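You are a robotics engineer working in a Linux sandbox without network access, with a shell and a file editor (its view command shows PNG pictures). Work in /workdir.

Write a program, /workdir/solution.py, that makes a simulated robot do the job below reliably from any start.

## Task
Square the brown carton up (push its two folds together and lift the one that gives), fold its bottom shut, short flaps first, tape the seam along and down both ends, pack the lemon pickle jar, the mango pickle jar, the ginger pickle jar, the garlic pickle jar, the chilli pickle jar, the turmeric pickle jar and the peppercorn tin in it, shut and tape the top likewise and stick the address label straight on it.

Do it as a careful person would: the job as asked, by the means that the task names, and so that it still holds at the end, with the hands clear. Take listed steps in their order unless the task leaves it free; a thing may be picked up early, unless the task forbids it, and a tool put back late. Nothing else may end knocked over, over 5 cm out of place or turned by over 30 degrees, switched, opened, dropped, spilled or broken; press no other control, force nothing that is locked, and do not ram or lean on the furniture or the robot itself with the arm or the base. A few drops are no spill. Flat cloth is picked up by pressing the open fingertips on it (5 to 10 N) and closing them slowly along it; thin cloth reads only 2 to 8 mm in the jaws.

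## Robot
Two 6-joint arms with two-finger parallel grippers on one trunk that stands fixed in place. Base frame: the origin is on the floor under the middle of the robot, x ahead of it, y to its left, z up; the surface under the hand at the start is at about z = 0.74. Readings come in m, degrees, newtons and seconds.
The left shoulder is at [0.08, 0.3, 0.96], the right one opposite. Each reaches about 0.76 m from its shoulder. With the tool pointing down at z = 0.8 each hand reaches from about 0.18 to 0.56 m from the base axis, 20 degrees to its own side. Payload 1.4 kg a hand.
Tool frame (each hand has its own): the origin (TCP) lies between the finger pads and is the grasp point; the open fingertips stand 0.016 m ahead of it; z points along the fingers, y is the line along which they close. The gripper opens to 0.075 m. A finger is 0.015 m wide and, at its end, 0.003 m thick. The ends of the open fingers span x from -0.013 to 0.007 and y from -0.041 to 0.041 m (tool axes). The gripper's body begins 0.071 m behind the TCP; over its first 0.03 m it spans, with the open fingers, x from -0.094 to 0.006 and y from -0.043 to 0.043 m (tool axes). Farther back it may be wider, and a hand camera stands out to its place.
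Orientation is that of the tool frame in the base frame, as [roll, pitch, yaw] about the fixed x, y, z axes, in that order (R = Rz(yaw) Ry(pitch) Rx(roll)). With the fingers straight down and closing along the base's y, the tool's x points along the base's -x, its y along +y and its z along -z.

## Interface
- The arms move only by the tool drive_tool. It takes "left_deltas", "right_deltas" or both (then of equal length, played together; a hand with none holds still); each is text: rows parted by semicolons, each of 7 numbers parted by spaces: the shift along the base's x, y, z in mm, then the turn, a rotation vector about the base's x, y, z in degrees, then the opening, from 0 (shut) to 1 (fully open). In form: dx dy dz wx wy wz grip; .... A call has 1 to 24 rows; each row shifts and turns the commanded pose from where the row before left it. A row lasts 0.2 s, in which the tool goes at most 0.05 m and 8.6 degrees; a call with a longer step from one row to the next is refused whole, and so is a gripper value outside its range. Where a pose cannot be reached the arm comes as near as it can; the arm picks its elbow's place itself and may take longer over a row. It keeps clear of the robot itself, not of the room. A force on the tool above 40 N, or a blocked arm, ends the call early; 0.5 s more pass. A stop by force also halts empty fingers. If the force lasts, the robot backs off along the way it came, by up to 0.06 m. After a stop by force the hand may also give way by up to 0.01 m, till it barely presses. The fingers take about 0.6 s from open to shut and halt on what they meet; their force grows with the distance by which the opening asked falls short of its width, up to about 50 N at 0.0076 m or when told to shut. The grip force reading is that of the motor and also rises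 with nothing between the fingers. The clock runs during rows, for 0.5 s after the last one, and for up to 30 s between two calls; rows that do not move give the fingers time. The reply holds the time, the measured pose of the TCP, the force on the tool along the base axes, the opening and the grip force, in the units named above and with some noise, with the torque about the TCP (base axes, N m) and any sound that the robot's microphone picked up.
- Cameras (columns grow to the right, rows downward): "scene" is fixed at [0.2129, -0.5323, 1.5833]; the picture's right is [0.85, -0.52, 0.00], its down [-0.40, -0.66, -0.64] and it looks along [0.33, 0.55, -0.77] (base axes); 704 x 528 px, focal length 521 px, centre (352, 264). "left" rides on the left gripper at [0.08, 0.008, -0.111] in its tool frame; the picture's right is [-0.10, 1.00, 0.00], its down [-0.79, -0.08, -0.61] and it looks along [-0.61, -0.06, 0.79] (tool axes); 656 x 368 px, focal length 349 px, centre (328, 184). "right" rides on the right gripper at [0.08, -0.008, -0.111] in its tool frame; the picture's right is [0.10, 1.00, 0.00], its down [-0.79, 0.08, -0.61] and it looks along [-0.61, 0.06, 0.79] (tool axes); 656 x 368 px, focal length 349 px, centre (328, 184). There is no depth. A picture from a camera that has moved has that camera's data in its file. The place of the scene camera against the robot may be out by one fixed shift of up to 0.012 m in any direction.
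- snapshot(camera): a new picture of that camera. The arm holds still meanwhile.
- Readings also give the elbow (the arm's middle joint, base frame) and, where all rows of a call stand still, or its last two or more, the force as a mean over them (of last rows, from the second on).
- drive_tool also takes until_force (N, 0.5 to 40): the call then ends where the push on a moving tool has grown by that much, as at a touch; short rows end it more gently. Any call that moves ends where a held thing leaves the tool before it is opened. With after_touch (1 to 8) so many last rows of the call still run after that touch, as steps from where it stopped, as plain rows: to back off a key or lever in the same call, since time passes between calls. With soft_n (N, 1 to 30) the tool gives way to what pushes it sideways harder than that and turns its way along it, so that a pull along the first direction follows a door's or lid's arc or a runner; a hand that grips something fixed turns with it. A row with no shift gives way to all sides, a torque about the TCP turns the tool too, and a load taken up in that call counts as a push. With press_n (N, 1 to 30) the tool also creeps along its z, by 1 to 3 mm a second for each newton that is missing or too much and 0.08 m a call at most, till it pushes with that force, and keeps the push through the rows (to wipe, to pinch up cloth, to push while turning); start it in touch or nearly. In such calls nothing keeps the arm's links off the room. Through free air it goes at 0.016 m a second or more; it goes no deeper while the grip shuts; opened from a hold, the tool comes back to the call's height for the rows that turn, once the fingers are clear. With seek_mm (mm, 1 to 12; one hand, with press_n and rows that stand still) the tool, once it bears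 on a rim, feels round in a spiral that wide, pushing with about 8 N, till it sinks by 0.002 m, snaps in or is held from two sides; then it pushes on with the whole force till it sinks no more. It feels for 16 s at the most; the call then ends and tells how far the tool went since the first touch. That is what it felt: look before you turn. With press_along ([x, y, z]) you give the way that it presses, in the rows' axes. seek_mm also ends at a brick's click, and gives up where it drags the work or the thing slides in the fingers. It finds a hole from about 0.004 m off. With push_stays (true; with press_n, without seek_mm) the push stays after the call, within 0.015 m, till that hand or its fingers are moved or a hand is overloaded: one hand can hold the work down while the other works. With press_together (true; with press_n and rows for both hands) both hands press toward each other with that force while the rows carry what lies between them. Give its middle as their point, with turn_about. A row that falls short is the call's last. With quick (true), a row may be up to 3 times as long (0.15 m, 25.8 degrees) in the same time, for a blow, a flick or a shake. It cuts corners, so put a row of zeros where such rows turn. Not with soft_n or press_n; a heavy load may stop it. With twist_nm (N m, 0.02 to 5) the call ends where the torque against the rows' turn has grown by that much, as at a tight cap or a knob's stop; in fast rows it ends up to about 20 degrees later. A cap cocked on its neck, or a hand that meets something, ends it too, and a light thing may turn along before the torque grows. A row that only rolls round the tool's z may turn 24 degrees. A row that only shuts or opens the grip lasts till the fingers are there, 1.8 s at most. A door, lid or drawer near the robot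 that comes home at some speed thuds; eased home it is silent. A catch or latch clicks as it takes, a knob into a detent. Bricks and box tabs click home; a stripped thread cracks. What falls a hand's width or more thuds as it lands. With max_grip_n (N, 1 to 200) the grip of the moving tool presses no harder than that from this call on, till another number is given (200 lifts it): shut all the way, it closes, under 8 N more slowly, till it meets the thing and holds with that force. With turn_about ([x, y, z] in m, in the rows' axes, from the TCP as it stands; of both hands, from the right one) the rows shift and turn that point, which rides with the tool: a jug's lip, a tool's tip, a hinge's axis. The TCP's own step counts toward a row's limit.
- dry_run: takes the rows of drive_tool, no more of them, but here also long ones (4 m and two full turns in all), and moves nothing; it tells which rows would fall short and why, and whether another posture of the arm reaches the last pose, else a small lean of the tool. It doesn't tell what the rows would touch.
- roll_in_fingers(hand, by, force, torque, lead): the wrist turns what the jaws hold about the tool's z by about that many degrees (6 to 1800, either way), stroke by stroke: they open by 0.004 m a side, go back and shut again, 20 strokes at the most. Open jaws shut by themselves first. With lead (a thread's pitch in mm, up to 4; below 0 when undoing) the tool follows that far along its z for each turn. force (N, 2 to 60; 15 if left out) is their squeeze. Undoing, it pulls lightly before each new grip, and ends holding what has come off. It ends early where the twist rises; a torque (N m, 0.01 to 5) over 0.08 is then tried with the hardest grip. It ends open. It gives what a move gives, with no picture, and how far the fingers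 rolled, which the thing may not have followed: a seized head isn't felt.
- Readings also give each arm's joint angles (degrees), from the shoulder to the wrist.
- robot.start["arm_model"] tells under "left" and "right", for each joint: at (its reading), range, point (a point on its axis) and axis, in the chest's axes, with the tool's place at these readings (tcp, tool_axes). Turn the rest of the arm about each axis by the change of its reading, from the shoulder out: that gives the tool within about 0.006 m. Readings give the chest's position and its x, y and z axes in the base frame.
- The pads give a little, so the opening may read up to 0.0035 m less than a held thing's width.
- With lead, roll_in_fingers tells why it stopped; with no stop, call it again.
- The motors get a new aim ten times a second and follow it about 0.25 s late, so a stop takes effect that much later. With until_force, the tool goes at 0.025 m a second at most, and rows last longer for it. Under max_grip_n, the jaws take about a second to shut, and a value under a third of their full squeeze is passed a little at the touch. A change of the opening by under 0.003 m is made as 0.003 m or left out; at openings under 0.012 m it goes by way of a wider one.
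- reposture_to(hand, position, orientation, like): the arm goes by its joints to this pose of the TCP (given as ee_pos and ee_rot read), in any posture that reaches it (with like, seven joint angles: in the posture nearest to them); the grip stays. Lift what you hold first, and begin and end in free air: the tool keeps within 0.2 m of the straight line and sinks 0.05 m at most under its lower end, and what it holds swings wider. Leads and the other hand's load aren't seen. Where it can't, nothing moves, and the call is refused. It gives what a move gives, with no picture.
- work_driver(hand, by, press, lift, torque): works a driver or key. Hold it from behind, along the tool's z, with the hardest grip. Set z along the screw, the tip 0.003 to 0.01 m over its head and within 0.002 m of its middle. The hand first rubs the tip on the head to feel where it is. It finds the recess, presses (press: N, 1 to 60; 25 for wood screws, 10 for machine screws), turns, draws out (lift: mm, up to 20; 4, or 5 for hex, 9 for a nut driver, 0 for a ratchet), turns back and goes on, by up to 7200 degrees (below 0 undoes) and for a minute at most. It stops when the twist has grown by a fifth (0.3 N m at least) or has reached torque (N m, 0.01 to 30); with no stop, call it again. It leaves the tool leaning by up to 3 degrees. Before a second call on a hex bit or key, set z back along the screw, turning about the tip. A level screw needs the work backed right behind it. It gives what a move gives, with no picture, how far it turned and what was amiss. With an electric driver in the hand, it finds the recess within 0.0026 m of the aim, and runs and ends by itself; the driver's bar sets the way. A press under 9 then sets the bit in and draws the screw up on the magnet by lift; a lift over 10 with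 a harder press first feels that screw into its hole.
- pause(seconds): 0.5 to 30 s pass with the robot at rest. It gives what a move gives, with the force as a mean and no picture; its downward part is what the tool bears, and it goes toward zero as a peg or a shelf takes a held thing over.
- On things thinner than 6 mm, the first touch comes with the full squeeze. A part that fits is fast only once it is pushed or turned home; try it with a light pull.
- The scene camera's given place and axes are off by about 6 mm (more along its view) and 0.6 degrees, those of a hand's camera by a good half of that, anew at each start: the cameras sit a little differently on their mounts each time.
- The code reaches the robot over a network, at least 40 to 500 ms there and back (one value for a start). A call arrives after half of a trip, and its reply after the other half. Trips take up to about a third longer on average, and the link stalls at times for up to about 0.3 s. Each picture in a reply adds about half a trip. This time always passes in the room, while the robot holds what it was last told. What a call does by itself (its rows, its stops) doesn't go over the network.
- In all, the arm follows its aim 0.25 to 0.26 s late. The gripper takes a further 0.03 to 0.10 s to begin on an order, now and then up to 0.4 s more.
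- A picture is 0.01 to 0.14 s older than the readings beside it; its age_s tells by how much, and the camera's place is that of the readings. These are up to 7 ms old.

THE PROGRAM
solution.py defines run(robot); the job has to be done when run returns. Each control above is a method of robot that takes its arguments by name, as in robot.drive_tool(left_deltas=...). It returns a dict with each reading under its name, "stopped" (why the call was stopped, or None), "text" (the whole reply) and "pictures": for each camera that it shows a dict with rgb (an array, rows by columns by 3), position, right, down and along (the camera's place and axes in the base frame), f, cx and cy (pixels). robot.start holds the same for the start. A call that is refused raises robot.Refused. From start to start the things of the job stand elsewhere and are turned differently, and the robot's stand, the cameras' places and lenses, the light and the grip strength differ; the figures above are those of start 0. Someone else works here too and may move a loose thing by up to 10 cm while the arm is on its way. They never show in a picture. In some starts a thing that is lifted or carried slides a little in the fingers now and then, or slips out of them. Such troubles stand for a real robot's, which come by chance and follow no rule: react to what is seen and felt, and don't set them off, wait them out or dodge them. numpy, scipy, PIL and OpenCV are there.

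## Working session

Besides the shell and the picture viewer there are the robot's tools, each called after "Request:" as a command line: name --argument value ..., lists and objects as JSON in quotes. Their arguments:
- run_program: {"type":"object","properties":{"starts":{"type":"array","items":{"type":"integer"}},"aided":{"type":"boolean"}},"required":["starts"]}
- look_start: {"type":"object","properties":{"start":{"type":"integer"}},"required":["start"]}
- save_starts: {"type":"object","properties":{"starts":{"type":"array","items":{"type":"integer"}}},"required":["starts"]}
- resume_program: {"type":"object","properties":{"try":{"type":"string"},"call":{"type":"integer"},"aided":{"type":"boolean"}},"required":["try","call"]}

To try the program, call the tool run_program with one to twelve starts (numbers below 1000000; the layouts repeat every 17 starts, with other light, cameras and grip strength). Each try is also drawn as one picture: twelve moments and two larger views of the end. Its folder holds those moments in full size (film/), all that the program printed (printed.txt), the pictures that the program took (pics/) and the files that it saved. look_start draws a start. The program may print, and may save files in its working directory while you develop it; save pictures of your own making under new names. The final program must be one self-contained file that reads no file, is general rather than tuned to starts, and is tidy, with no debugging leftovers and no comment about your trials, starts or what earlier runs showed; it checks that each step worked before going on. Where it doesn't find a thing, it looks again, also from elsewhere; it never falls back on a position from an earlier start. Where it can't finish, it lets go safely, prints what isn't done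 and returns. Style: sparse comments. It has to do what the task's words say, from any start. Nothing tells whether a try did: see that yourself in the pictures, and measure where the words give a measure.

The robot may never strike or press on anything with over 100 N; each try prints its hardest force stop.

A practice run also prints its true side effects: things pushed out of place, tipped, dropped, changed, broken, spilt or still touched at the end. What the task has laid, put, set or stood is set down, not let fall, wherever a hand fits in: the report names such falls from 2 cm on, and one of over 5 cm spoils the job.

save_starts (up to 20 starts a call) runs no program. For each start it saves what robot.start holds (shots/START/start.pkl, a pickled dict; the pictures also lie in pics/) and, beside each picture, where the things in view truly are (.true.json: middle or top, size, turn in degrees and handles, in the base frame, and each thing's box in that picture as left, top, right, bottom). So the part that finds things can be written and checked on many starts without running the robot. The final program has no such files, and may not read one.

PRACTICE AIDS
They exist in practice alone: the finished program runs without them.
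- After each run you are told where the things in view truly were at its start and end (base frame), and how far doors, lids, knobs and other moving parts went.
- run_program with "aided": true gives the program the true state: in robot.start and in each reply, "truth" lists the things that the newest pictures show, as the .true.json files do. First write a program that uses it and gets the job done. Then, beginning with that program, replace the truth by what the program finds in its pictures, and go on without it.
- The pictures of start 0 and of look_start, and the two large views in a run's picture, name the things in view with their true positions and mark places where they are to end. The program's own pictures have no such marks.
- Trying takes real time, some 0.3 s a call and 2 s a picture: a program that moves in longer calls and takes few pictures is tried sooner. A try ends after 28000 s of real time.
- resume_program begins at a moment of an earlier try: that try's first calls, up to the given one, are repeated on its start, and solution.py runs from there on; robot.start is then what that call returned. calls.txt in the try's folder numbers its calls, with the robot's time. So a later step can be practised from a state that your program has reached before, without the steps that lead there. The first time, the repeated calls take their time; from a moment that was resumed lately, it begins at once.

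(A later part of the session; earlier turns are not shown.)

```bash
cd /workdir; cat dev/job.py
```

```text
from eyes import *


class Goods(Eyes):
    """Moving the jars and the tin."""

    def way_to(self, hand, name, lean, top=None, avoid=()):
        others = [other for key, other in self.jars.items() if key != name] + list(avoid)
        return jar_grip(hand, self.jars[name] if top is None else top, lean, -0.005 if name == TIN and not lean else 0.003, others, self.furniture())

    def take(self, hand, name, lean):
        """Lifts one of the goods and returns the tool's height over its foot, or None if it has to be tried anew."""
        top, path = self.jars[name], self.way_to(hand, name, lean)[1]
        self.travel({hand: path[0]}, grip={hand: 1}, rest=1)
        view = self.look(hand)
        seen = lid_near(view, name, top)
        self.report('lid', name, seen, top, lean)
        if name not in self.note_lids(view) and seen is None and name not in self.note_lids(self.look('scene')):
            self.find_jar(name)
            self.travel({hand: path[0]}, grip={hand: 1})
        shift = (self.jars[name] if seen is None else seen) - top
        if np.linalg.norm(shift) > 0.018 or self.way_to(hand, name, lean)[0] < 0.3:
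            return None
        bias = shift + self.settle(hand, path[1].shifted(shift), 1)
        self.go({hand: path[2].shifted(bias)}, speed=0.08)
        self.jaws(hand, 0, 30)
        height = self.pose[hand].p[2] - TABLE
        self.undo = lambda: self.put(hand, name, path, top, height)
        try:
            self.go({hand: [loaded(hand, path[2].shifted(bias + up * Z), 2 * Z) for up in (0.01, 0.09)]}, speed=0.07, rest=1)
        except Trouble:
            if self.width[hand] > 0.035:
                raise
        if self.width[hand] < 0.035:
            self.undo = None
            self.jaws(hand, 1)
            return None
        del self.jars[name]
        self.held[hand] = moved(Pose(r=path[2].r.T), np.array([[0, 0, -0.015, 0.027], [0, 0, 0.025 - height, 0.03]]))
        return height

    def put(self, hand, name, path, top, height):
        low = Pose(top * vec(1, 1, 0) + (TABLE + height) * Z, path[2].r)
        self.travel({hand: low.shifted(0.1 * Z)})
        bias = self.settle(hand, low.shifted(0.02 * Z), 1, 0.15)
        self.go({hand: low.shifted(bias - 0.003 * Z)}, speed=0.05, rest=1)
        self.jaws(hand, 1)
        self.jars[name], self.undo, self.held = top, None, {}
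        self.go({hand: [path[1], path[0]]}, speed=0.15)

    def free_places(self, hand, name, avoid):
        """Where a hand may set one of the goods down, the handiest for the left hand first."""
        spots = plane(0.315, 0.63, -0.1, min(0.445, self.edge - 0.04), TOPS[name], 0.02).reshape(-1, 3)
        others = np.array([top for key, top in self.jars.items() if key != name] + list(avoid) + [self.jars[name]])
        room = np.linalg.norm((spots[:, None] - others)[..., :2], axis=2).min(1)
        blocks = self.furniture() + (self.reserved if hand == L else [])
        clear = clearance(spots[:, None] * vec(1, 1, 0) + (TABLE + 0.01) * Z, np.zeros(1), blocks) > 0.04
        reach = np.linalg.norm((spots - foot(L))[:, :2], axis=1)
        cost = 3 * np.maximum(reach - 0.46, 0) + np.maximum(0.085 - room, 0) + 0.2 * np.abs(spots[:, 1] - 0.4) - 0.2 * reach
        good = clear & (room > 0.066) & (reach < 0.62)
        return spots[good][np.argsort(cost[good])]

    def relocate(self, name, then=None, avoid=(), hands=(L, R)):
        """Moves one of the goods to a free place, where it can `then` be taken at that lean; False if there is no way."""
        for hand, lean in itertools.product(hands, LEANS):
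            if self.way_to(hand, name, lean)[0] > 0.45:
                for top in self.free_places(hand, name, avoid)[:60]:
                    merit, path = self.way_to(hand, name, lean, top)
                    if merit > 0.55 and (then is None or self.way_to(L, name, then, top)[0] > 0.6):
                        self.travel({OTHER[hand]: WATCH[OTHER[hand]]})
                        height = self.take(hand, name, lean)
                        if height:
                            self.put(hand, name, path, top, height)
                        return True
        return False

    def make_way(self, name):
        """Moves the neighbour that most hinders the left hand on its way to one of the goods."""
        top = self.jars[name]
        lane = [top + d * unit((foot(L) - top) * vec(1, 1, 0)) for d in (0.03, 0.07, 0.11, 0.15)]
        for other in sorted(set(self.jars) - {name}, key=lambda other: np.linalg.norm(self.jars[other] - lane[1])):
            if self.given_way[name, other] < 2 and self.relocate(other, avoid=lane, hands=[L]):
                self.given_way[name, other] += 1
                return
        raise Trouble('there is no room to take the %s' % name)

    def tidy(self, *zones):
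        """Moves the goods out of these blocks, and from where the carton is to be worked on."""
        self.reserved = [beyond(0.11 * Y, -Y), (level(*PACKING[:2], TABLE, PACKING[2]), vec(0.13, 0.1, 1)), *zones]
        for _ in range(20):
            names = [name for name, top in self.jars.items() if clearance(top[None], np.zeros(1), self.reserved) < 0.033]
            if not names:
                return
            names.sort(key=lambda name: -np.linalg.norm(self.jars[name] - foot(L)))
            if not any(self.relocate(name, hands=[hand]) for hand in (L, R) for name in names):
                self.make_way(names[-1])
        raise Trouble('the goods stay in the way')

    def fetch(self, name, lean):
        if name not in self.jars:
            self.find_jar(name)
        for _ in range(10):
            if self.way_to(L, name, lean)[0] > 0.45:
                height = self.take(L, name, lean)
                if height:
                    return height
            elif not self.relocate(name, lean):
                self.make_way(name)
        raise Trouble('the %s cannot be taken' % name)

    def stow(self, name, x, y, lean, camera):
        """Lowers one of the goods into the carton well clear of the flaps, and only then moves it up to the wall."""
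        height, box = self.fetch(name, lean), self.carton.frame
        low = max(FLOOR, 0.814 - height - 0.0003 * lean)

        def over(along, across, z):
            return Pose((box @ vec(along * x, across * y, 0)) * vec(1, 1, 0) + (z + height) * Z, down(bearing(box.r @ -camera), lean))

        self.travel({L: over(0.8, 0.65, 0.94)})
        self.go({L: over(0.8, 0.65, 0.85)}, speed=0.12)
        bias = self.settle(L, over(0.85, 0.82, 0.832))
        self.go({L: [over(0.85, 0.82, low + 0.012).shifted(bias), over(1, 1, low + 0.008).shifted(bias)]}, speed=0.06)
        self.go({L: over(1, 1, low - 0.002).shifted(bias)}, speed=0.04, rest=1)
        self.report('stow', name, self.pose[L].p[2] - height, x, y)
        if self.width[L] < 0.035 or self.pose[L].p[2] - height > FLOOR + 0.022:
            self.go({L: [over(0.85, 0.82, 0.832), over(0.8, 0.65, 0.85), over(0.8, 0.65, 0.94)]}, speed=0.12)
            raise Trouble('the %s does not reach the floor of the carton' % name)
        self.jaws(L, (self.width[L] + 0.011) / 0.075)
        self.undo, self.held = None, {}
        self.packed.append(name)
        self.go({L: [over(0.95, 0.95, 0.79).shifted(bias), over(0.8, 0.65, 0.83), over(0.8, 0.65, 0.89)]}, speed=0.12)


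class Folding(Goods):
    """Squaring, turning and folding the carton."""

    def pinch(self, hand):
        self.jaws(hand, 0)
        self.report('flap', self.width[hand])
        if self.width[hand] < 0.0015:
            raise Trouble('the flap is not in the jaws')

    def square(self):
        """The flat carton only gives to a push that meets the free fold right at its crease, 9 mm over the table."""
        pad = vec(-0.003, -0.0375, 0.016)

        def hands(angle, force=0.0, off=0.0, lift=0.0, weight=0.0):
            """The left fingertips stop one fold; a pad of the right hand takes the other fold round its arc."""
            base, a = self.carton.frame, math.radians(angle)
            turn, late, aside = base.r @ rot(Z, -90), np.clip((angle - 80) / 20, 0, 1), np.clip((base @ (HALF_L * X))[0] - 0.35, -0.035, 0)
            stop = base @ vec(HALF_L + 0.014, aside, lift + level_of[L])
            fold = base @ vec(0.014 - HALF_L - off - 2 * HALF_W * math.cos(a), aside, 2 * HALF_W * math.sin(a) + lift + level_of[R])
            left = eased(L, tip_pose(stop, turn @ rot(X, -35 - 0.08 * min(angle, 80)) @ down()))
            right = eased(R, tip_pose(fold, turn @ rot(Y, -25 * late) @ rot(X, 25 - 22 * late) @ down(), pad), 8, pad)
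            push = force * unit(stop - fold)
            return {L: loaded(L, left, -0.8 * push * vec(1, 1, 0) - 3 * Z * (force > 0)), R: loaded(R, right, push - weight * Z)}

        def arc(start, end, force, sides=(L, R), rest=1, **more):
            poses = [hands(angle, force, **more) for angle in np.linspace(start, end, 2 + int(abs(end - start) / 5))[1:]]
            self.go({h: [pose[h] for pose in poses] for h in sides}, speed=0.08, rest=rest)
            self.report('arc', end, np.linalg.norm(self.tip(L) - self.pose[R] @ pad), self.tip(L)[2], (self.pose[R] @ pad)[2])
            return np.linalg.norm(self.tip(L) - self.pose[R] @ pad)

        def buckle(height):
            self.go(hands(0, off=0.032, lift=0.014))
            self.go(hands(0, off=0.032, lift=-0.008), speed=0.022, rest=1)
            level_of[L], crease = self.tip(L)[2] - TABLE, min(TABLE + 0.005, (self.pose[R] @ pad)[2]) + height
            level_of[R] = crease - TABLE - 0.001
            for _ in range(5):
                self.go(hands(0, off=0.026), speed=0.05)
                self.go(hands(0, 2), speed=0.04, rest=1)
                miss = crease - (self.pose[R] @ pad)[2]
                self.report('miss', miss, crease)
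                if abs(miss) < 0.0016:
                    break
                level_of[R] += 0.7 * miss
            level_of[R] -= 0.002
            if arc(0, 0, 8) > 0.365 and min(arc(0, 8, 18), arc(8, 14, 24), arc(14, 25, 18)) > 0.345:
                if 0.328 < arc(25, 45, 12) < 0.358:
                    return True
            self.go({h: self.pose[h] for h in (L, R)}, speed=0.08)
            self.go({R: [self.pose[R].shifted(-0.01 * self.carton.frame.r[:, 0] - (self.pose[R] @ pad - TABLE - 0.025) * Z), hands(0, off=0.032, lift=0.025)[R]]}, speed=0.08)
            return False

        def drag(way):
            """Slides the flat carton away from the tape gun under the right pad."""
            steps = ((0, 0, 0.03, 0), (0, 0, 0.012, 5), (4, way, 0.012, 6), (0, way, 0.04, 0))
            self.travel({R: hands(0, off=-0.17, lift=0.05)[R]}, grip={R: 1})
            self.go({R: [hands(0, force, -0.17 - gone, lift, weight)[R] for force, gone, lift, weight in steps]}, speed=0.04)
            self.carton = self.carton.moved(self.carton.place + way * heading(self.carton.place[2]))

        heights = [0.0085, 0.007, 0.01, 0.0085]
        for _ in range(8):
            frame, angle, level_of = self.carton.frame, self.carton.angles[0], {L: 0.0, R: 0.0}
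            self.tidy((frame, vec(0.225, 0.13, 1)), (frame @ Pose((0.2, -0.035, 0)), vec(0.05, 0.04, 1)))
            balls = hand_balls(hands(angle, off=0.032)[R], 0.075)
            room = clearance(balls[:, :3], balls[:, 3], [gun_block(self.gun)])
            if room < 0.008 and angle < 12:
                drag(0.02 - room)
                continue
            before = self.carton
            self.travel(hands(angle, off=0.032, lift=0.1), grip={L: 0, R: 1}, rest=1)
            if not self.fit_carton([self.look(name) for name in (L, R, 'scene')], [before]):
                self.watch(before.folded(40))
            elif self.carton.near(before.place, 0.015, 5) and angle >= 12:
                self.go(hands(angle, off=0.032))
                arc(angle, angle, 8)
                break
            elif self.carton.near(before.place, 0.015, 5) and heights and buckle(heights.pop(0)):
                angle = 45
                break
        else:
            raise Trouble('the flat carton does not give')
        for end, force in ((60, 8), (80, 5)):
            if end > angle:
                arc(angle, end, force)
                angle = end
        arc(angle, 102, 3, [R], weight=12)
        self.go({L: [self.aim[L].shifted(self.carton.frame.r @ v) for v in (vec(0.03, 0, 0.12), vec(0.12, 0.03, 0.22))]})
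        arc(102, 134, 0, [R], 15, weight=12)
        arc(134, 100, 0, [R], lift=0.008)
        self.go({R: self.aim[R].shifted(self.carton.frame.r @ vec(-0.1, 0, 0.04))})
        self.carton = self.carton.folded(85)
        self.watch(self.carton, self.carton.folded(45))
        if not 72 < self.carton.angles[0] < 108:
            raise Trouble('the carton does not stay square')

    def stand_up(self):
        """The left hand takes the upper near flap and stands the tube on its far end."""
        if self.carton.stance == LYING:
            goal, angle = Carton(BOTTOM_UP, BOTTOM_WORK), math.radians(self.carton.angles[0])
            tube = self.carton.frame @ level(-2 * HALF_W * math.cos(angle), 0, HALF_W * (2 * math.sin(angle) - 1), -90)
            path = max((tipping(tube, goal.frame.shifted(vec(0.02, 0.003, 0)), skew) for skew in (48, 40, 56, 32, 64)), key=lambda path: min(ease_of(L, path), 1))
            self.travel({L: path[0]}, grip={L: 0.8})
            self.go({L: path[1]}, speed=0.1, rest=1)
            self.go({L: path[2]}, grip={L: 0}, speed=0.03)
            self.pinch(L)
            self.guesses.append(goal)
            self.go({L: path[3:-2]}, speed=0.12, turn=25, rest=1)
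            self.go({L: path[-2:]}, speed=0.08, turn=25, rest=1)
            self.jaws(L, 0.4)
            self.go({L: [path[-1].shifted(-0.06 * path[-1].r[:, 2]), path[-1].shifted(0.05 * Z - 0.08 * path[-1].r[:, 2])]}, speed=0.12)
            self.carton = goal
            self.watch()
        if self.carton.stance != BOTTOM_UP:
            raise Trouble('the carton has not come to stand')
        self.shift(BOTTOM_WORK)

    def shift(self, place, within=0.011, turned=4):
        """The left hand slides the carton by a flap that stands up, till it stands well enough."""
        aim = np.array(place, float)
        for k in range(4):
            if self.carton.near(place, within + 0.003 * k, turned + k):
                return
            box, goal = self.carton.frame, self.carton.moved(place)
            if self.carton.angles[0] < 45:
                hold = box @ tip_pose(vec(HALF_L - 0.002, 0, FLAP - 0.04), tool_axes(-Z, Y))
                edge = flap_frame(box, X, self.carton.angles[0]) @ vec(0, FLAP, 0)
                path = [Pose(edge + 0.036 * Z, hold.r), Pose(edge - 0.005 * Z, hold.r), hold.shifted(0.006 * Z)]
            else:
                path = [self.pinching(-Y, self.carton.angle_of(-Y), back) for back in (0.06, 0)]
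            self.travel({L: path[0]}, grip={L: 0.8})
            self.go({L: path[1:]}, speed=0.1)
            self.pinch(L)
            self.guesses.append(goal)
< truncated lines 266-399 >
...72, 0, -0.034) - self.pose[h] @ pads[h]
            bias[h] = bias[h] + 0.7 * box.r @ (box.r.T @ miss * vec(1, 0, 1))
        self.go(hands(0, 0.072, -0.034, push=0), speed=0.08)
        self.go(hands(0, 0.072, -0.034), speed=0.08)
        self.guesses.append(Carton(ON_END, TURNING))
        for step in ((0.2, 0.07, -0.005), (0.6, 0.04, 0.035), (1, 0, 0.072), (1, -0.015, 0.04), (1, -0.022, 0.005)):
            self.go(hands(*step), speed=0.08)
        self.go(hands(1, -0.022, 0.008, 0.03, 0), speed=0.08)
        rim = sum(self.pose[h] @ pads[h] for h in axes) / 2 + (WALL - 0.034) * goal.r[:, 0]
        self.carton = Carton(ON_END, (*rim[:2], TURNING[2]))
        self.go({h: self.aim[h].shifted(-0.03 * self.aim[h].r[:, 2]) for h in axes})
        self.watch(self.carton)

    def set_upright(self):
        """The right hand takes the near long flap of the carton that stands on its end, and turns the opening up."""
        rim, goal = self.carton.frame, Carton(UPRIGHT, TURNING)

        def hold(skew, along):
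            return tip_pose(vec(along, HALF_W - 0.002, FLAP - 0.022), tool_axes(rot(Y, -skew) @ -Z, -X))

        def turned(t, lift):
            r = rot(Z, self.carton.place[2] * (1 - t) + 108 * t) @ rot(Y, 90 * (1 - t))
            middle = (rim @ (-Z * WALL / 2)) * (1 - t) + vec(0.45, -0.03, 0) * t
            return Pose((middle - r @ Z * WALL / 2) * vec(1, 1, 0) + Z * (TABLE + HALF_L * math.cos(t * math.pi / 2) + lift), r) @ Pose(WALL * Z)

        grip = hold(42, -0.035)
        self.travel({R: (rim @ grip).shifted(0.04 * rim.r[:, 2] + 0.032 * Z)}, grip={R: 0.9})
        self.go({R: (rim @ grip).shifted(0.008 * Z)}, speed=0.08)
        self.pinch(R)
        self.guesses += [goal, goal.moved((0.45, -0.03, 108))]
        self.go({R: [turned(t, 0.014) @ grip for t in np.linspace(0, 1, 7)] + [turned(1, 0.003) @ grip]}, speed=0.1, turn=25)
        self.jaws(R, 0.3)
        self.go({R: turned(1, 0.006) @ hold(0, -0.02)})
        self.jaws(R, 0)
        self.go({R: goal.frame.shifted(0.004 * Z) @ hold(0, -0.02)}, speed=0.08, turn=25, rest=1)
        self.jaws(R, 0.5)
        self.go({R: self.aim[R].shifted(0.05 * Z)})
        self.carton = goal
        self.watch()

    def turn_over(self):
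        if self.carton.stance == BOTTOM_UP:
            self.stand_on_end()
        if self.carton.stance == ON_END:
            self.set_upright()
        if self.carton.stance != UPRIGHT:
            raise Trouble('the carton has not turned over')

    def pack(self):
        self.tidy()
        self.shift(PACKING)
        for name, slot in zip(GOODS, SLOTS):
            if name not in self.packed:
                before = self.carton
                self.stow(name, *slot)
                self.watch()
                if self.carton.near(before.place, 0.012, 5):
                    self.carton = before


def tipping(tube, goal, skew):
    """The left tool's poses that come up to the lying tube (x along its axis) and stand it on its far end."""
    hinge = vec(-WALL / 2, 0.03, HALF_W - 0.002)
    flat = Pose(hinge - 0.058 * X, tool_axes(heading(-skew), heading(90 - skew)))
    bent, grip = flat.turned(rot(Y, 22), hinge), flat.turned(rot(Y, 22))
    path = [tube @ grip.shifted(vec(-0.046, -0.05, 0.024)), tube @ grip.shifted(0.003 * Z)]
    for t in np.linspace(0, 1, 10):
        a = math.radians(90 * t)
        height = TABLE + (FLAP + WALL / 2) * math.sin(a) + HALF_W * math.cos(a) + (0.012 if t else 0)
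        yaw = bearing(tube.r[:, 0]) * (1 - t) + (bearing(goal.r[:, 0]) - 90) * t
        carton = Pose(tube.toward(goal, t).p * vec(1, 1, 0) + height * Z, rot(Z, yaw) @ rot(Y, 90 * t))
        path.append(carton @ bent)
    return path + [carton.shifted(-0.014 * Z) @ pose for pose in (bent, flat)]


def ease_of(hand, poses, blocks=()):
    """How well a hand gets through these poses: 1 or more is with room to spare, 0 just not."""
    balls = np.vstack([hand_balls(pose, 0.05) for pose in poses])
    return min(min(ik(hand, pose)[1] for pose in poses) / 8, clearance(balls[:, :3], balls[:, 3], [TRUNK, *blocks]) / 0.02)


class Job(Folding):
    """Taping and labelling, and getting out of trouble."""

    undo = gun_home = None

    def take_gun(self, grip):
        for _ in range(3):
            before = self.gun
            self.travel({R: (before @ grip).shifted(0.075 * Z)}, grip={R: 1}, rest=1)
            self.find_gun([self.look(R), self.look('scene')], before)
            if np.linalg.norm(self.gun.p - before.p) < 0.02 and angle_between(self.gun.r, before.r) < 10:
                bias = self.settle(R, (self.gun @ grip).shifted(0.04 * Z), 1) * vec(1, 1, 0)
                self.go({R: (self.gun @ grip).shifted(bias)}, speed=0.1, rest=2)
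                self.jaws(R, 0)
                self.report('handle', self.width[R])
                if not 0.017 < self.width[R] < 0.027:
                    raise Trouble('the handle of the tape gun is not in the jaws')
                return
        raise Trouble('the tape gun does not stay in its place')

    def lay_gun(self, gun, grip):
        self.undo = None
        self.go({R: (gun @ grip).shifted(0.03 * Z)}, speed=0.12)
        self.go({R: (gun @ grip).shifted(0.005 * Z)}, speed=0.05, rest=2)
        self.jaws(R, 0.7)
        self.gun, self.held = gun, {}
        self.go({R: (gun @ grip).shifted(0.08 * Z)})

    def move_gun(self, goal):
        for _ in range(3):
            self.take_gun(TURN_GRIP)
            self.gun_home = self.gun_home or self.gun
            self.go({R: (self.gun @ TURN_GRIP).shifted(0.03 * Z)}, speed=0.12)
            self.lay_gun(goal, TURN_GRIP)
            self.find_gun([self.look(R), self.look('scene')], goal)
            if np.linalg.norm(self.gun.p - goal.p) < 0.025 and angle_between(self.gun.r, goal.r) < 12:
                return
        raise Trouble('the tape gun does not come to lie right')

    def ready_gun(self):
        """Turns the gun on the table till the wrist can take it the way it is held for taping."""
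        if not self.gun:
            self.find_gun([self.look('scene')])
        if ik(R, self.gun @ TAPE_GRIP)[1] < 6:
            home = (self.gun_home or self.gun).p
            point = home + vec(0.03, np.clip(-0.47 - home[1], -0.08, -0.04), 0)
            self.move_gun(level(*point, bearing(point - foot(R)) + 80))

    def return_gun(self):
        self.move_gun(self.gun_home)

    def hold_seam(self):
        """The left hand's open fingertips press both long flaps down near their near end."""
        hold = tip_pose(self.carton.frame @ vec(0.075, 0, 0.002), down(self.carton.place[2] + 180, 30))
        self.travel({L: hold.shifted(0.08 * Z)}, grip={L: 1})
        hold = hold.shifted((self.aim[L].p - self.pose[L].p) * vec(1, 1, 0))
        self.go({L: [hold.shifted(0.035 * Z), loaded(L, hold.shifted(0.015 * Z), -8 * Z), loaded(L, hold, -18 * Z)]}, speed=0.05, rest=2)
        self.go({L: self.aim[L]}, grip={L: 0.6}, rest=2)
        self.report('hold', self.tip(L))
        if self.tip(L)[2] > self.carton.frame.p[2] + 0.018:
            raise Trouble('the long flaps do not go down')

    def roll_tape(self):
        """Rolls up the far end wall, along the seam and down the near one, finding each edge by how the roller gives."""
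        box, seam, bias = self.carton.frame, self.carton.place[2], np.zeros(3)

        def roll(x, z, tilt, push=(0, 0, 0), free=(0, 0.4, 0), speed=0.05):
            self.go({R: gun_command(gun_at(box @ (vec(x, 0, z) + bias), seam, tilt), box.r @ vec(*push))}, speed=speed, turn=25)
            at = box.inv() @ (self.pose[R] @ HOLD.inv() @ ROLLER)
            bias[:] = np.clip(bias + free * (vec(x, 0, z) - at), -0.02, 0.02)
            self.report('roll', x, z, at)
            return at

        at = roll(-0.17, -0.04, 3, speed=0.1)
        for x in np.arange(-0.16, -0.08, 0.01):
            last, at = at, roll(x, -0.05, 3, free=(0, 0.4, 0.4))
            if x - at[0] > 0.012 and at[0] - last[0] < 0.004:
                break
        wall = roll(at[0], -0.035, 3, (5, 0, 0), (0, 0.4, 0.3))[0]
        for z in np.arange(-0.015, 0.04, 0.008):
            at = roll(wall, z, 3, (4 if z < 0 else 3, 0, 0), (0, 0.4, 0.3))
            if 'rip' not in self.heard:
                roll(wall - 0.03, z, 3)
                raise Trouble('the tape does not catch on the carton')
            if at[0] > wall + 0.016:
                break
        else:
            at = roll(wall + 0.03, 0.03, 3)
        bias[2] = 0
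        top = roll(max(at[0], wall + 0.028), 0.01, 0, (0, 0, -4))[2] - 0.004
        roll(-0.05, top, -10, (0, 0, -5))
        self.report('view')
        side = tip_pose(box @ vec(0.07, -0.058, 0.004), hand_axes(seam + 137, 72, 5))
        self.go({L: self.pose[L].shifted(0.03 * Z)}, speed=0.15)
        self.go({L: side.shifted(0.03 * Z)}, grip={L: 0})
        self.go({L: loaded(L, side, -18 * Z)}, speed=0.08)
        for x, tilt in ((-0.01, -22), (0.03, -34), (0.065, -44), (0.09, -52)):
            at = roll(x, top, tilt, (0, 0, -5))
        top = at[2]
        for x in max(at[0], 0.085) + np.arange(0.008, 0.085, 0.008):
            at = roll(x, top, -55, (2, 0, -5))
            if at[2] < top - 0.008:
                break
        for k in range(5):
            at = roll(at[0] + 0.004 * k + 0.002, top - 0.028, -57, (0, 0, -1))
            if at[2] < top - 0.02:
                break
        wall = roll(at[0] - 0.012, top - 0.026, -58, (-5, 0, 0))[0]
        roll(wall, top - 0.026, -58, (-6, 0, 0))
        roll(wall, top - 0.068, -58, (-6, 0, -2))
        roll(wall, top - 0.068, -34, (-5, 0, 0))
        roll(wall + 0.028, top - 0.063, -35)
        self.go({L: self.pose[L].shifted(vec(0, 0.08, 0.05))})
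        roll(wall + 0.028, 0.06, -25, speed=0.1)
        roll(0, 0.08, -25, speed=0.15)

    def tape(self):
        self.ready_gun()
        self.take_gun(TAPE_GRIP)
        rest, self.gun, self.held[R] = self.gun, None, moved(HOLD.inv(), GUN_BALLS)

        def put_back(grip=TAPE_GRIP):
            self.travel({R: (rest @ grip).shifted(0.16 * Z)})
            self.lay_gun(rest, grip)

        self.undo = put_back
        self.go({R: (rest @ TAPE_GRIP).shifted(0.16 * Z)}, speed=0.1)
        self.travel({R: gun_command(gun_at(self.carton.frame @ vec(-0.18, 0, -0.01), self.carton.place[2], 3))}, rest=1)
        seat = self.seat_of_gun()
        if np.linalg.norm(seat.p - TAPE_GRIP.p) > 0.013:
            self.undo = lambda: put_back(seat)
            raise Trouble('the tape gun has slid in the jaws')
        self.hold_seam()
        self.heard = ''
        self.roll_tape()
        self.carton = self.carton.folded(90, 90, 90, 90)
        self.guesses.append(self.carton)
        put_back()
        self.watch()
        if 'snap' not in self.heard or min(self.carton.angles[2:]) < 75:
            raise Trouble('the tape does not hold the seam')

    def stick_label(self):
        def axes(toward, dip):
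            return hand_axes(toward, 90 - dip, -90)

        box, seam = self.carton.frame, self.carton.place[2]
        self.travel({R: viewing(R, self.label.p + vec(-0.24, 0, 0.22), self.label.p + 0.04 * Y, Y)}, grip={R: 0}, rest=1)
        self.find_label([self.look(R), self.look('scene')])
        way = self.label.r[:, 0]
        grip = tip_pose(self.label @ (-0.039 * X), axes(bearing(way), 28))
        self.travel({R: grip.shifted(-0.05 * way + 0.02 * Z)}, grip={R: 0.5})
        grip = grip.shifted(self.settle(R, grip.shifted(-0.04 * way)))
        self.go({R: grip}, speed=0.05, rest=1)
        self.jaws(R, 0)
        self.go({R: grip.shifted(-0.13 * way + 0.045 * Z)}, speed=0.05)
        self.go({R: self.aim[R].shifted(0.06 * Z)})
        self.report('label up')
        self.held[R] = np.array([[0, y, z, 0.04] for y in (-0.01, 0.01) for z in (0.04, 0.09)])

        def over(x, z):
            return tip_pose(box @ vec(x, 0.034, z), axes(seam + 180, 20))

        self.travel({R: over(0.05, 0.09)})
        bias = self.settle(R, over(0.038, 0.075))
        self.go({R: [over(x, z).shifted(bias) for x, z in ((0.038, 0.055), (0.046, 0.04), (0.052, 0.025), (0.056, 0.008))]}, speed=0.04)
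        self.go({R: over(0.056, 0.014).shifted(bias)}, grip={R: 0.2}, speed=0.03, rest=3)
        self.held = {}
        self.go({R: [over(0.125, 0.014).shifted(bias), over(0.125, 0.08)]}, speed=0.05)
        self.report('label down')
        self.stuck = self.label_on_carton()
        if self.stuck is None:
            raise Trouble('the label is not on the carton')

    def press_label(self):
        """Dabs the label all over with both open fingertips; a stroke would drag the carton."""
        def dab(x, y, z, force=0.0):
            return loaded(R, eased(R, tip_pose(self.stuck @ vec(x, y, z), down(self.carton.place[2] - 90, 15))), -force * Z)

        self.travel({R: dab(0, 0, 0.04)}, grip={R: 1})
        for grip, shifts in ((1, (-0.01, 0.01)), (0.25, (0,))):
            dabs = [dab(x, y, z, force) for x in shifts for y in (0, 0.028, -0.028) for z, force in ((0.016, 0), (0, 6), (0, 6), (0.016, 0))]
            self.go({R: dabs + [dab(0, 0, 0.04)]}, grip={R: grip}, speed=0.07)
        label = self.label_on_carton()
        if label is None or abs(wrap(bearing(label.r[:, 0]) - self.carton.place[2], 180)) > 10:
            raise Trouble('the label does not lie straight on the carton')

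    def recover(self):
        """Sets down what is held, lets go and draws both hands clear."""
        held = [h for h in (L, R) if self.undo and self.width[h] > 0.015 and not self.grip[h]]
        for h in (L, R):
            self.go({h: self.pose[h]}, grip={} if h in held else {h: max(0.4, min(1, self.width[h] / 0.075 + 0.15))})
        self.go({h: self.aim[h].shifted(max(0.0, min(0.08, 1.05 - self.aim[h].p[2])) * Z - 0.03 * self.aim[h].r[:, 2]) for h in (L, R)}, speed=0.1)
        for h in (L, R):
            self.place(h, self.aim[h])
        if held:
            self.undo()
        self.undo, self.held = None, {}
        if self.guesses:
            self.watch()

    def attempt(self, step):
        for _ in range(3):
            try:
                step(self)
                return True
            except (Trouble, self.robot.Refused) as trouble:
                print('Trouble:', trouble)
            try:
                self.recover()
            except (Trouble, self.robot.Refused) as trouble:
                print('Trouble:', trouble)
        return False


STEPS = [('look the table over', Job.survey), ('square the carton up', Job.square), ('stand it bottom up', Job.stand_up),
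         ('lay the tape gun ready', Job.ready_gun), ('fold the short bottom flaps', Job.fold_short), ('fold the long bottom flaps', Job.fold_long),
         ('tape the bottom', Job.tape), ('turn the carton over', Job.turn_over), ('pack the goods', Job.pack), ('fold the top', Job.fold_top),
         ('tape the top', Job.tape), ('put the tape gun back', Job.return_gun), ('stick the label on', Job.stick_label),
         ('press the label down', Job.press_label)]
```

```bash
cd /workdir; sed -n 264,402p dev/job.py
```

```text
            self.pinch(L)
            self.guesses.append(goal)
            self.settle(L, goal.moved(aim).frame @ box.inv() @ path[-1].shifted((self.pose[L].p - path[-1].p) * Z), speed=0.08)
            self.go({L: self.pose[L].shifted(0.005 * Z)}, grip={L: 0.5}, rest=1)
            self.go({L: self.aim[L].shifted(-0.06 * self.aim[L].r[:, 2])})
            self.carton = goal
            self.watch()
            aim += 0.6 * np.clip(place - self.carton.place, (-0.02, -0.02, -8), (0.02, 0.02, 8))
        if not self.carton.near(place, within + 0.014, turned + 5):
            raise Trouble('the carton does not come to its place')

    def on_flap(self, hand, flap, angle, reach=0.066, off=0.004, force=0.0, tip=TIP):
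        """The command that sets a fingertip on a flap, given as its wall's normal, a place along it and the tool's axes."""
        out, along, axes = flap
        frame = flap_frame(self.carton.frame, out, angle)
        pose = eased(hand, tip_pose(frame @ vec(along, reach, off), axes, tip), 12, tip)
        return loaded(hand, pose, -force * unit(frame.r[:, 2] + 0.5 * Z * abs(out[1])))

    def start_short(self, out):
        """Starts a short flap by the right wrist; pushed from upright, it would shear the open tube."""
        def holding(angle, back=0.0, force=0.0):
            pinch = tip_pose((0.053 + back) * Y - 0.005 * out, tool_axes(-0.64 * out - Y, out))
            return loaded(R, eased(R, flap_frame(self.carton.frame, out, angle) @ pinch, 6), -force * Z)

        start = self.carton.angle_of(out)
        self.travel({R: holding(start, 0.055)}, grip={R: 0.7})
        self.go({R: holding(start)}, speed=0.1, rest=1)
        self.pinch(R)
        self.go({R: [holding(angle, force=3) for angle in np.linspace(start, 52, 5)]}, turn=25, rest=3)
        self.go({R: holding(30)}, turn=25)
        self.go({R: holding(28)}, grip={R: 0.3}, rest=1)
        self.go({R: holding(28, 0.055)}, speed=0.12)
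        self.carton = self.carton.with_flap(out, 25)
        self.report('pressed')

    def fold_short(self):
        """Bends both short flaps far into the empty carton, so that they stay about level."""
        def at(h, angle, reach, off=0.005):
            axes = down(self.carton.place[2] + 90 + 90 * SIDE[h], np.interp(angle, (60, 110, 163), (30, 26, 13)))
            return self.on_flap(h, (X * SIDE[h], 0, axes), angle, reach, off, np.clip(0.05 * angle - 1, 0, 6))

        if min(self.carton.angles[:2]) >= 65:
            return
        for out in ENDS:
            if self.carton.angle_of(out) < 18:
                self.start_short(out)
        self.watch(self.carton)
        start = min(*self.carton.angles[:2], 50) - 5
        steps = [step for step in ((40, 0.066), (65, 0.066), (90, 0.06), (110, 0.06), (135, 0.054), (163, 0.05)) if step[0] > start]
        self.travel({h: at(h, start, 0.09, 0.032) for h in (L, R)}, grip={L: 0, R: 0})
        self.go({h: [at(h, start, 0.066, 0.016)] + [at(h, *step) for step in steps] for h in (L, R)}, speed=0.1, rest=4)
        self.go({h: [at(h, *step) for step in steps[-2:-6:-1]] + [at(h, 45, 0.075, 0.025)] for h in (L, R)}, speed=0.15)
        self.carton = self.carton.folded(90, 90, *self.carton.angles[2:])
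        self.watch(self.carton)
        if min(self.carton.angles[:2]) < 65:
            raise Trouble('a short flap stands up again')

    def pinching(self, out, angle, back=0.0, force=0.0):
        """The left tool's command that holds a long flap by its near end, with the carton pressed down against the crease's stiffness."""
        box, along = self.carton.frame, -out[1] * X
        pinch = tip_pose((0.083 + back) * along + 0.042 * Y, tool_axes(-0.42 * Y - 0.91 * along, along))
        return loaded(L, eased(L, flap_frame(box, out, angle) @ pinch, 6), -force * Z, box @ vec(0.06, 0, 0))

    def roll_in(self, out):
        """Turns a long flap inward by the wrist; a push from the side would only shove the carton away."""
        start = self.carton.angle_of(out)
        self.travel({L: self.pinching(out, start, 0.06)}, grip={L: 0.7})
        self.go({L: self.pinching(out, start)}, speed=0.1, rest=1)
        self.pinch(L)
        self.go({L: [self.pinching(out, angle, force=6 - angle / 60) for angle in np.linspace(start, 72, 7)]}, turn=25, rest=1)
        if self.tip(L)[2] > self.carton.frame.p[2] + 0.038:
            self.go({L: [self.pinching(out, angle, force=4) for angle in (55, 40, 30)]}, turn=25)
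            raise Trouble('a long flap does not turn in')
        self.carton = self.carton.with_flap(out, 70)

    def crease(self, out):
        """The right fingertips take a long flap over from the left hand and press it flat, so that it comes only half way up again."""
        flap = out, 0.02 * out[1], down(self.carton.place[2] - 78, 20)
        self.travel({R: self.on_flap(R, flap, 70, 0.062, 0.06)}, grip={R: 0})
        self.go({R: [self.on_flap(R, flap, 70, 0.062, 0.02), self.on_flap(R, flap, 72, 0.062, force=6)]}, speed=0.08)
        self.go({L: self.pinching(out, 71)}, grip={L: 0.15})
        self.go({L: self.pinching(out, 71, 0.055)}, speed=0.1)
        self.go({R: [self.on_flap(R, flap, 80, 0.06, force=8), self.on_flap(R, flap, 92, 0.058, force=10)]}, speed=0.06, rest=4)
        self.go({R: [self.on_flap(R, flap, 58, 0.062, force=1), self.on_flap(R, flap, 40, off=0.01), self.on_flap(R, flap, 40, 0.08, 0.06)]}, speed=0.1)
        self.carton = self.carton.with_flap(out, 48)

    def fold_long(self):
        for out in (-Y, Y):
            if self.carton.angle_of(out) < 38:
                self.roll_in(out)
                self.crease(out)
                self.watch(self.carton)
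            self.shift(TAPING[self.carton.stance], 0.026, 10)
        if min(self.carton.angles[2:]) < 32 or min(self.carton.angles[:2]) < 25:
            raise Trouble('the flaps do not stay folded')

    def fold_top(self):
        """The goods keep the short flaps from being creased, so the right jaws hold both down till a long flap lies on them."""
        self.shift(TOP_WORK)
        seam, pad = self.carton.place[2], vec(-0.003, -0.0385, 0.016)
        near, far = (X, -0.012, down(seam + 180, 62)), (-X, -0.04, down(seam - 90, 12))
        first, second = np.minimum(self.carton.angles[:2], 5)
        self.travel({L: self.on_flap(L, near, first, 0.06, 0.03), R: self.on_flap(R, far, second, 0.11, 0.03, tip=pad)}, grip={L: 0, R: 1})
        self.go({L: self.on_flap(L, near, first, 0.06, 0.01), R: self.on_flap(R, far, second, 0.062, 0.02, tip=pad)}, speed=0.1)
        bias = np.zeros(3)
        for a, b in ((20, 12), (45, 30), (75, 50), (101, 70), (101, 78), (101, 80)):
            self.go({L: self.on_flap(L, near, a, 0.06 - 0.0001 * a, force=4), R: self.on_flap(R, far, b, 0.069, force=4, tip=pad).shifted(bias)}, speed=0.08)
            bias += 0.6 * (self.on_flap(R, far, b, 0.069, tip=pad).p - self.pose[R].p) * vec(1, 1, 0)
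        self.go({R: [self.on_flap(R, far, 93, 0.069, force=4, tip=pad).shifted(0.7 * bias),
                     self.on_flap(R, far, 100, 0.069, force=10, tip=pad).shifted(0.5 * bias)]}, speed=0.08, rest=1)
        self.go({L: [self.on_flap(L, near, 80, 0.05, 0.01), self.on_flap(L, near, 60, 0.04, 0.04)]}, speed=0.1)
        self.report('pressed')
        self.carton = self.carton.folded(90, 90, *self.carton.angles[2:])
        self.guesses.append(self.carton)
        self.roll_in(-Y)
        self.go({R: self.pose[R].shifted(0.08 * Z - 0.02 * self.pose[R].r[:, 2])}, speed=0.12)
        self.crease(-Y)
        self.fold_long()

    def stand_on_end(self):
        """A finger pad of each hand pinches the long walls at one upper corner and lifts it till the carton stands on its other end."""
        box, goal = self.carton.frame, self.carton.moved(TURNING).frame
        axes, pads = {L: (112, 60, 270), R: (-84, 60, 90)}, {L: vec(-0.003, 0.0375, 0.016), R: vec(-0.003, -0.0375, 0.016)}
        bias = {h: 0.008 * Z for h in axes}

        def hands(t, x, z, off=0.0, push=12.0):
            at, poses = box.toward(goal, t), {}
            for h, (toward, lean, spin) in axes.items():
                point = at @ vec(x, -SIDE[h] * (HALF_W + off), z)
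                pose = eased(h, tip_pose(point, hand_axes(bearing(at.r[:, 0]) + toward, lean, spin), pads[h]), 8, pads[h])
                poses[h] = loaded(h, pose, SIDE[h] * push * at.r[:, 1], point).shifted(bias[h])
            return poses

        self.travel(hands(0, 0.072, -0.034, 0.03, 0), grip={L: 1, R: 1})
        for h in axes:
            miss = box @ vec(0.072, 0, -0.034) - self.pose[h] @ pads[h]
            bias[h] = bias[h] + 0.7 * box.r @ (box.r.T @ miss * vec(1, 0, 1))
        self.go(hands(0, 0.072, -0.034, push=0), speed=0.08)
        self.go(hands(0, 0.072, -0.034), speed=0.08)
```

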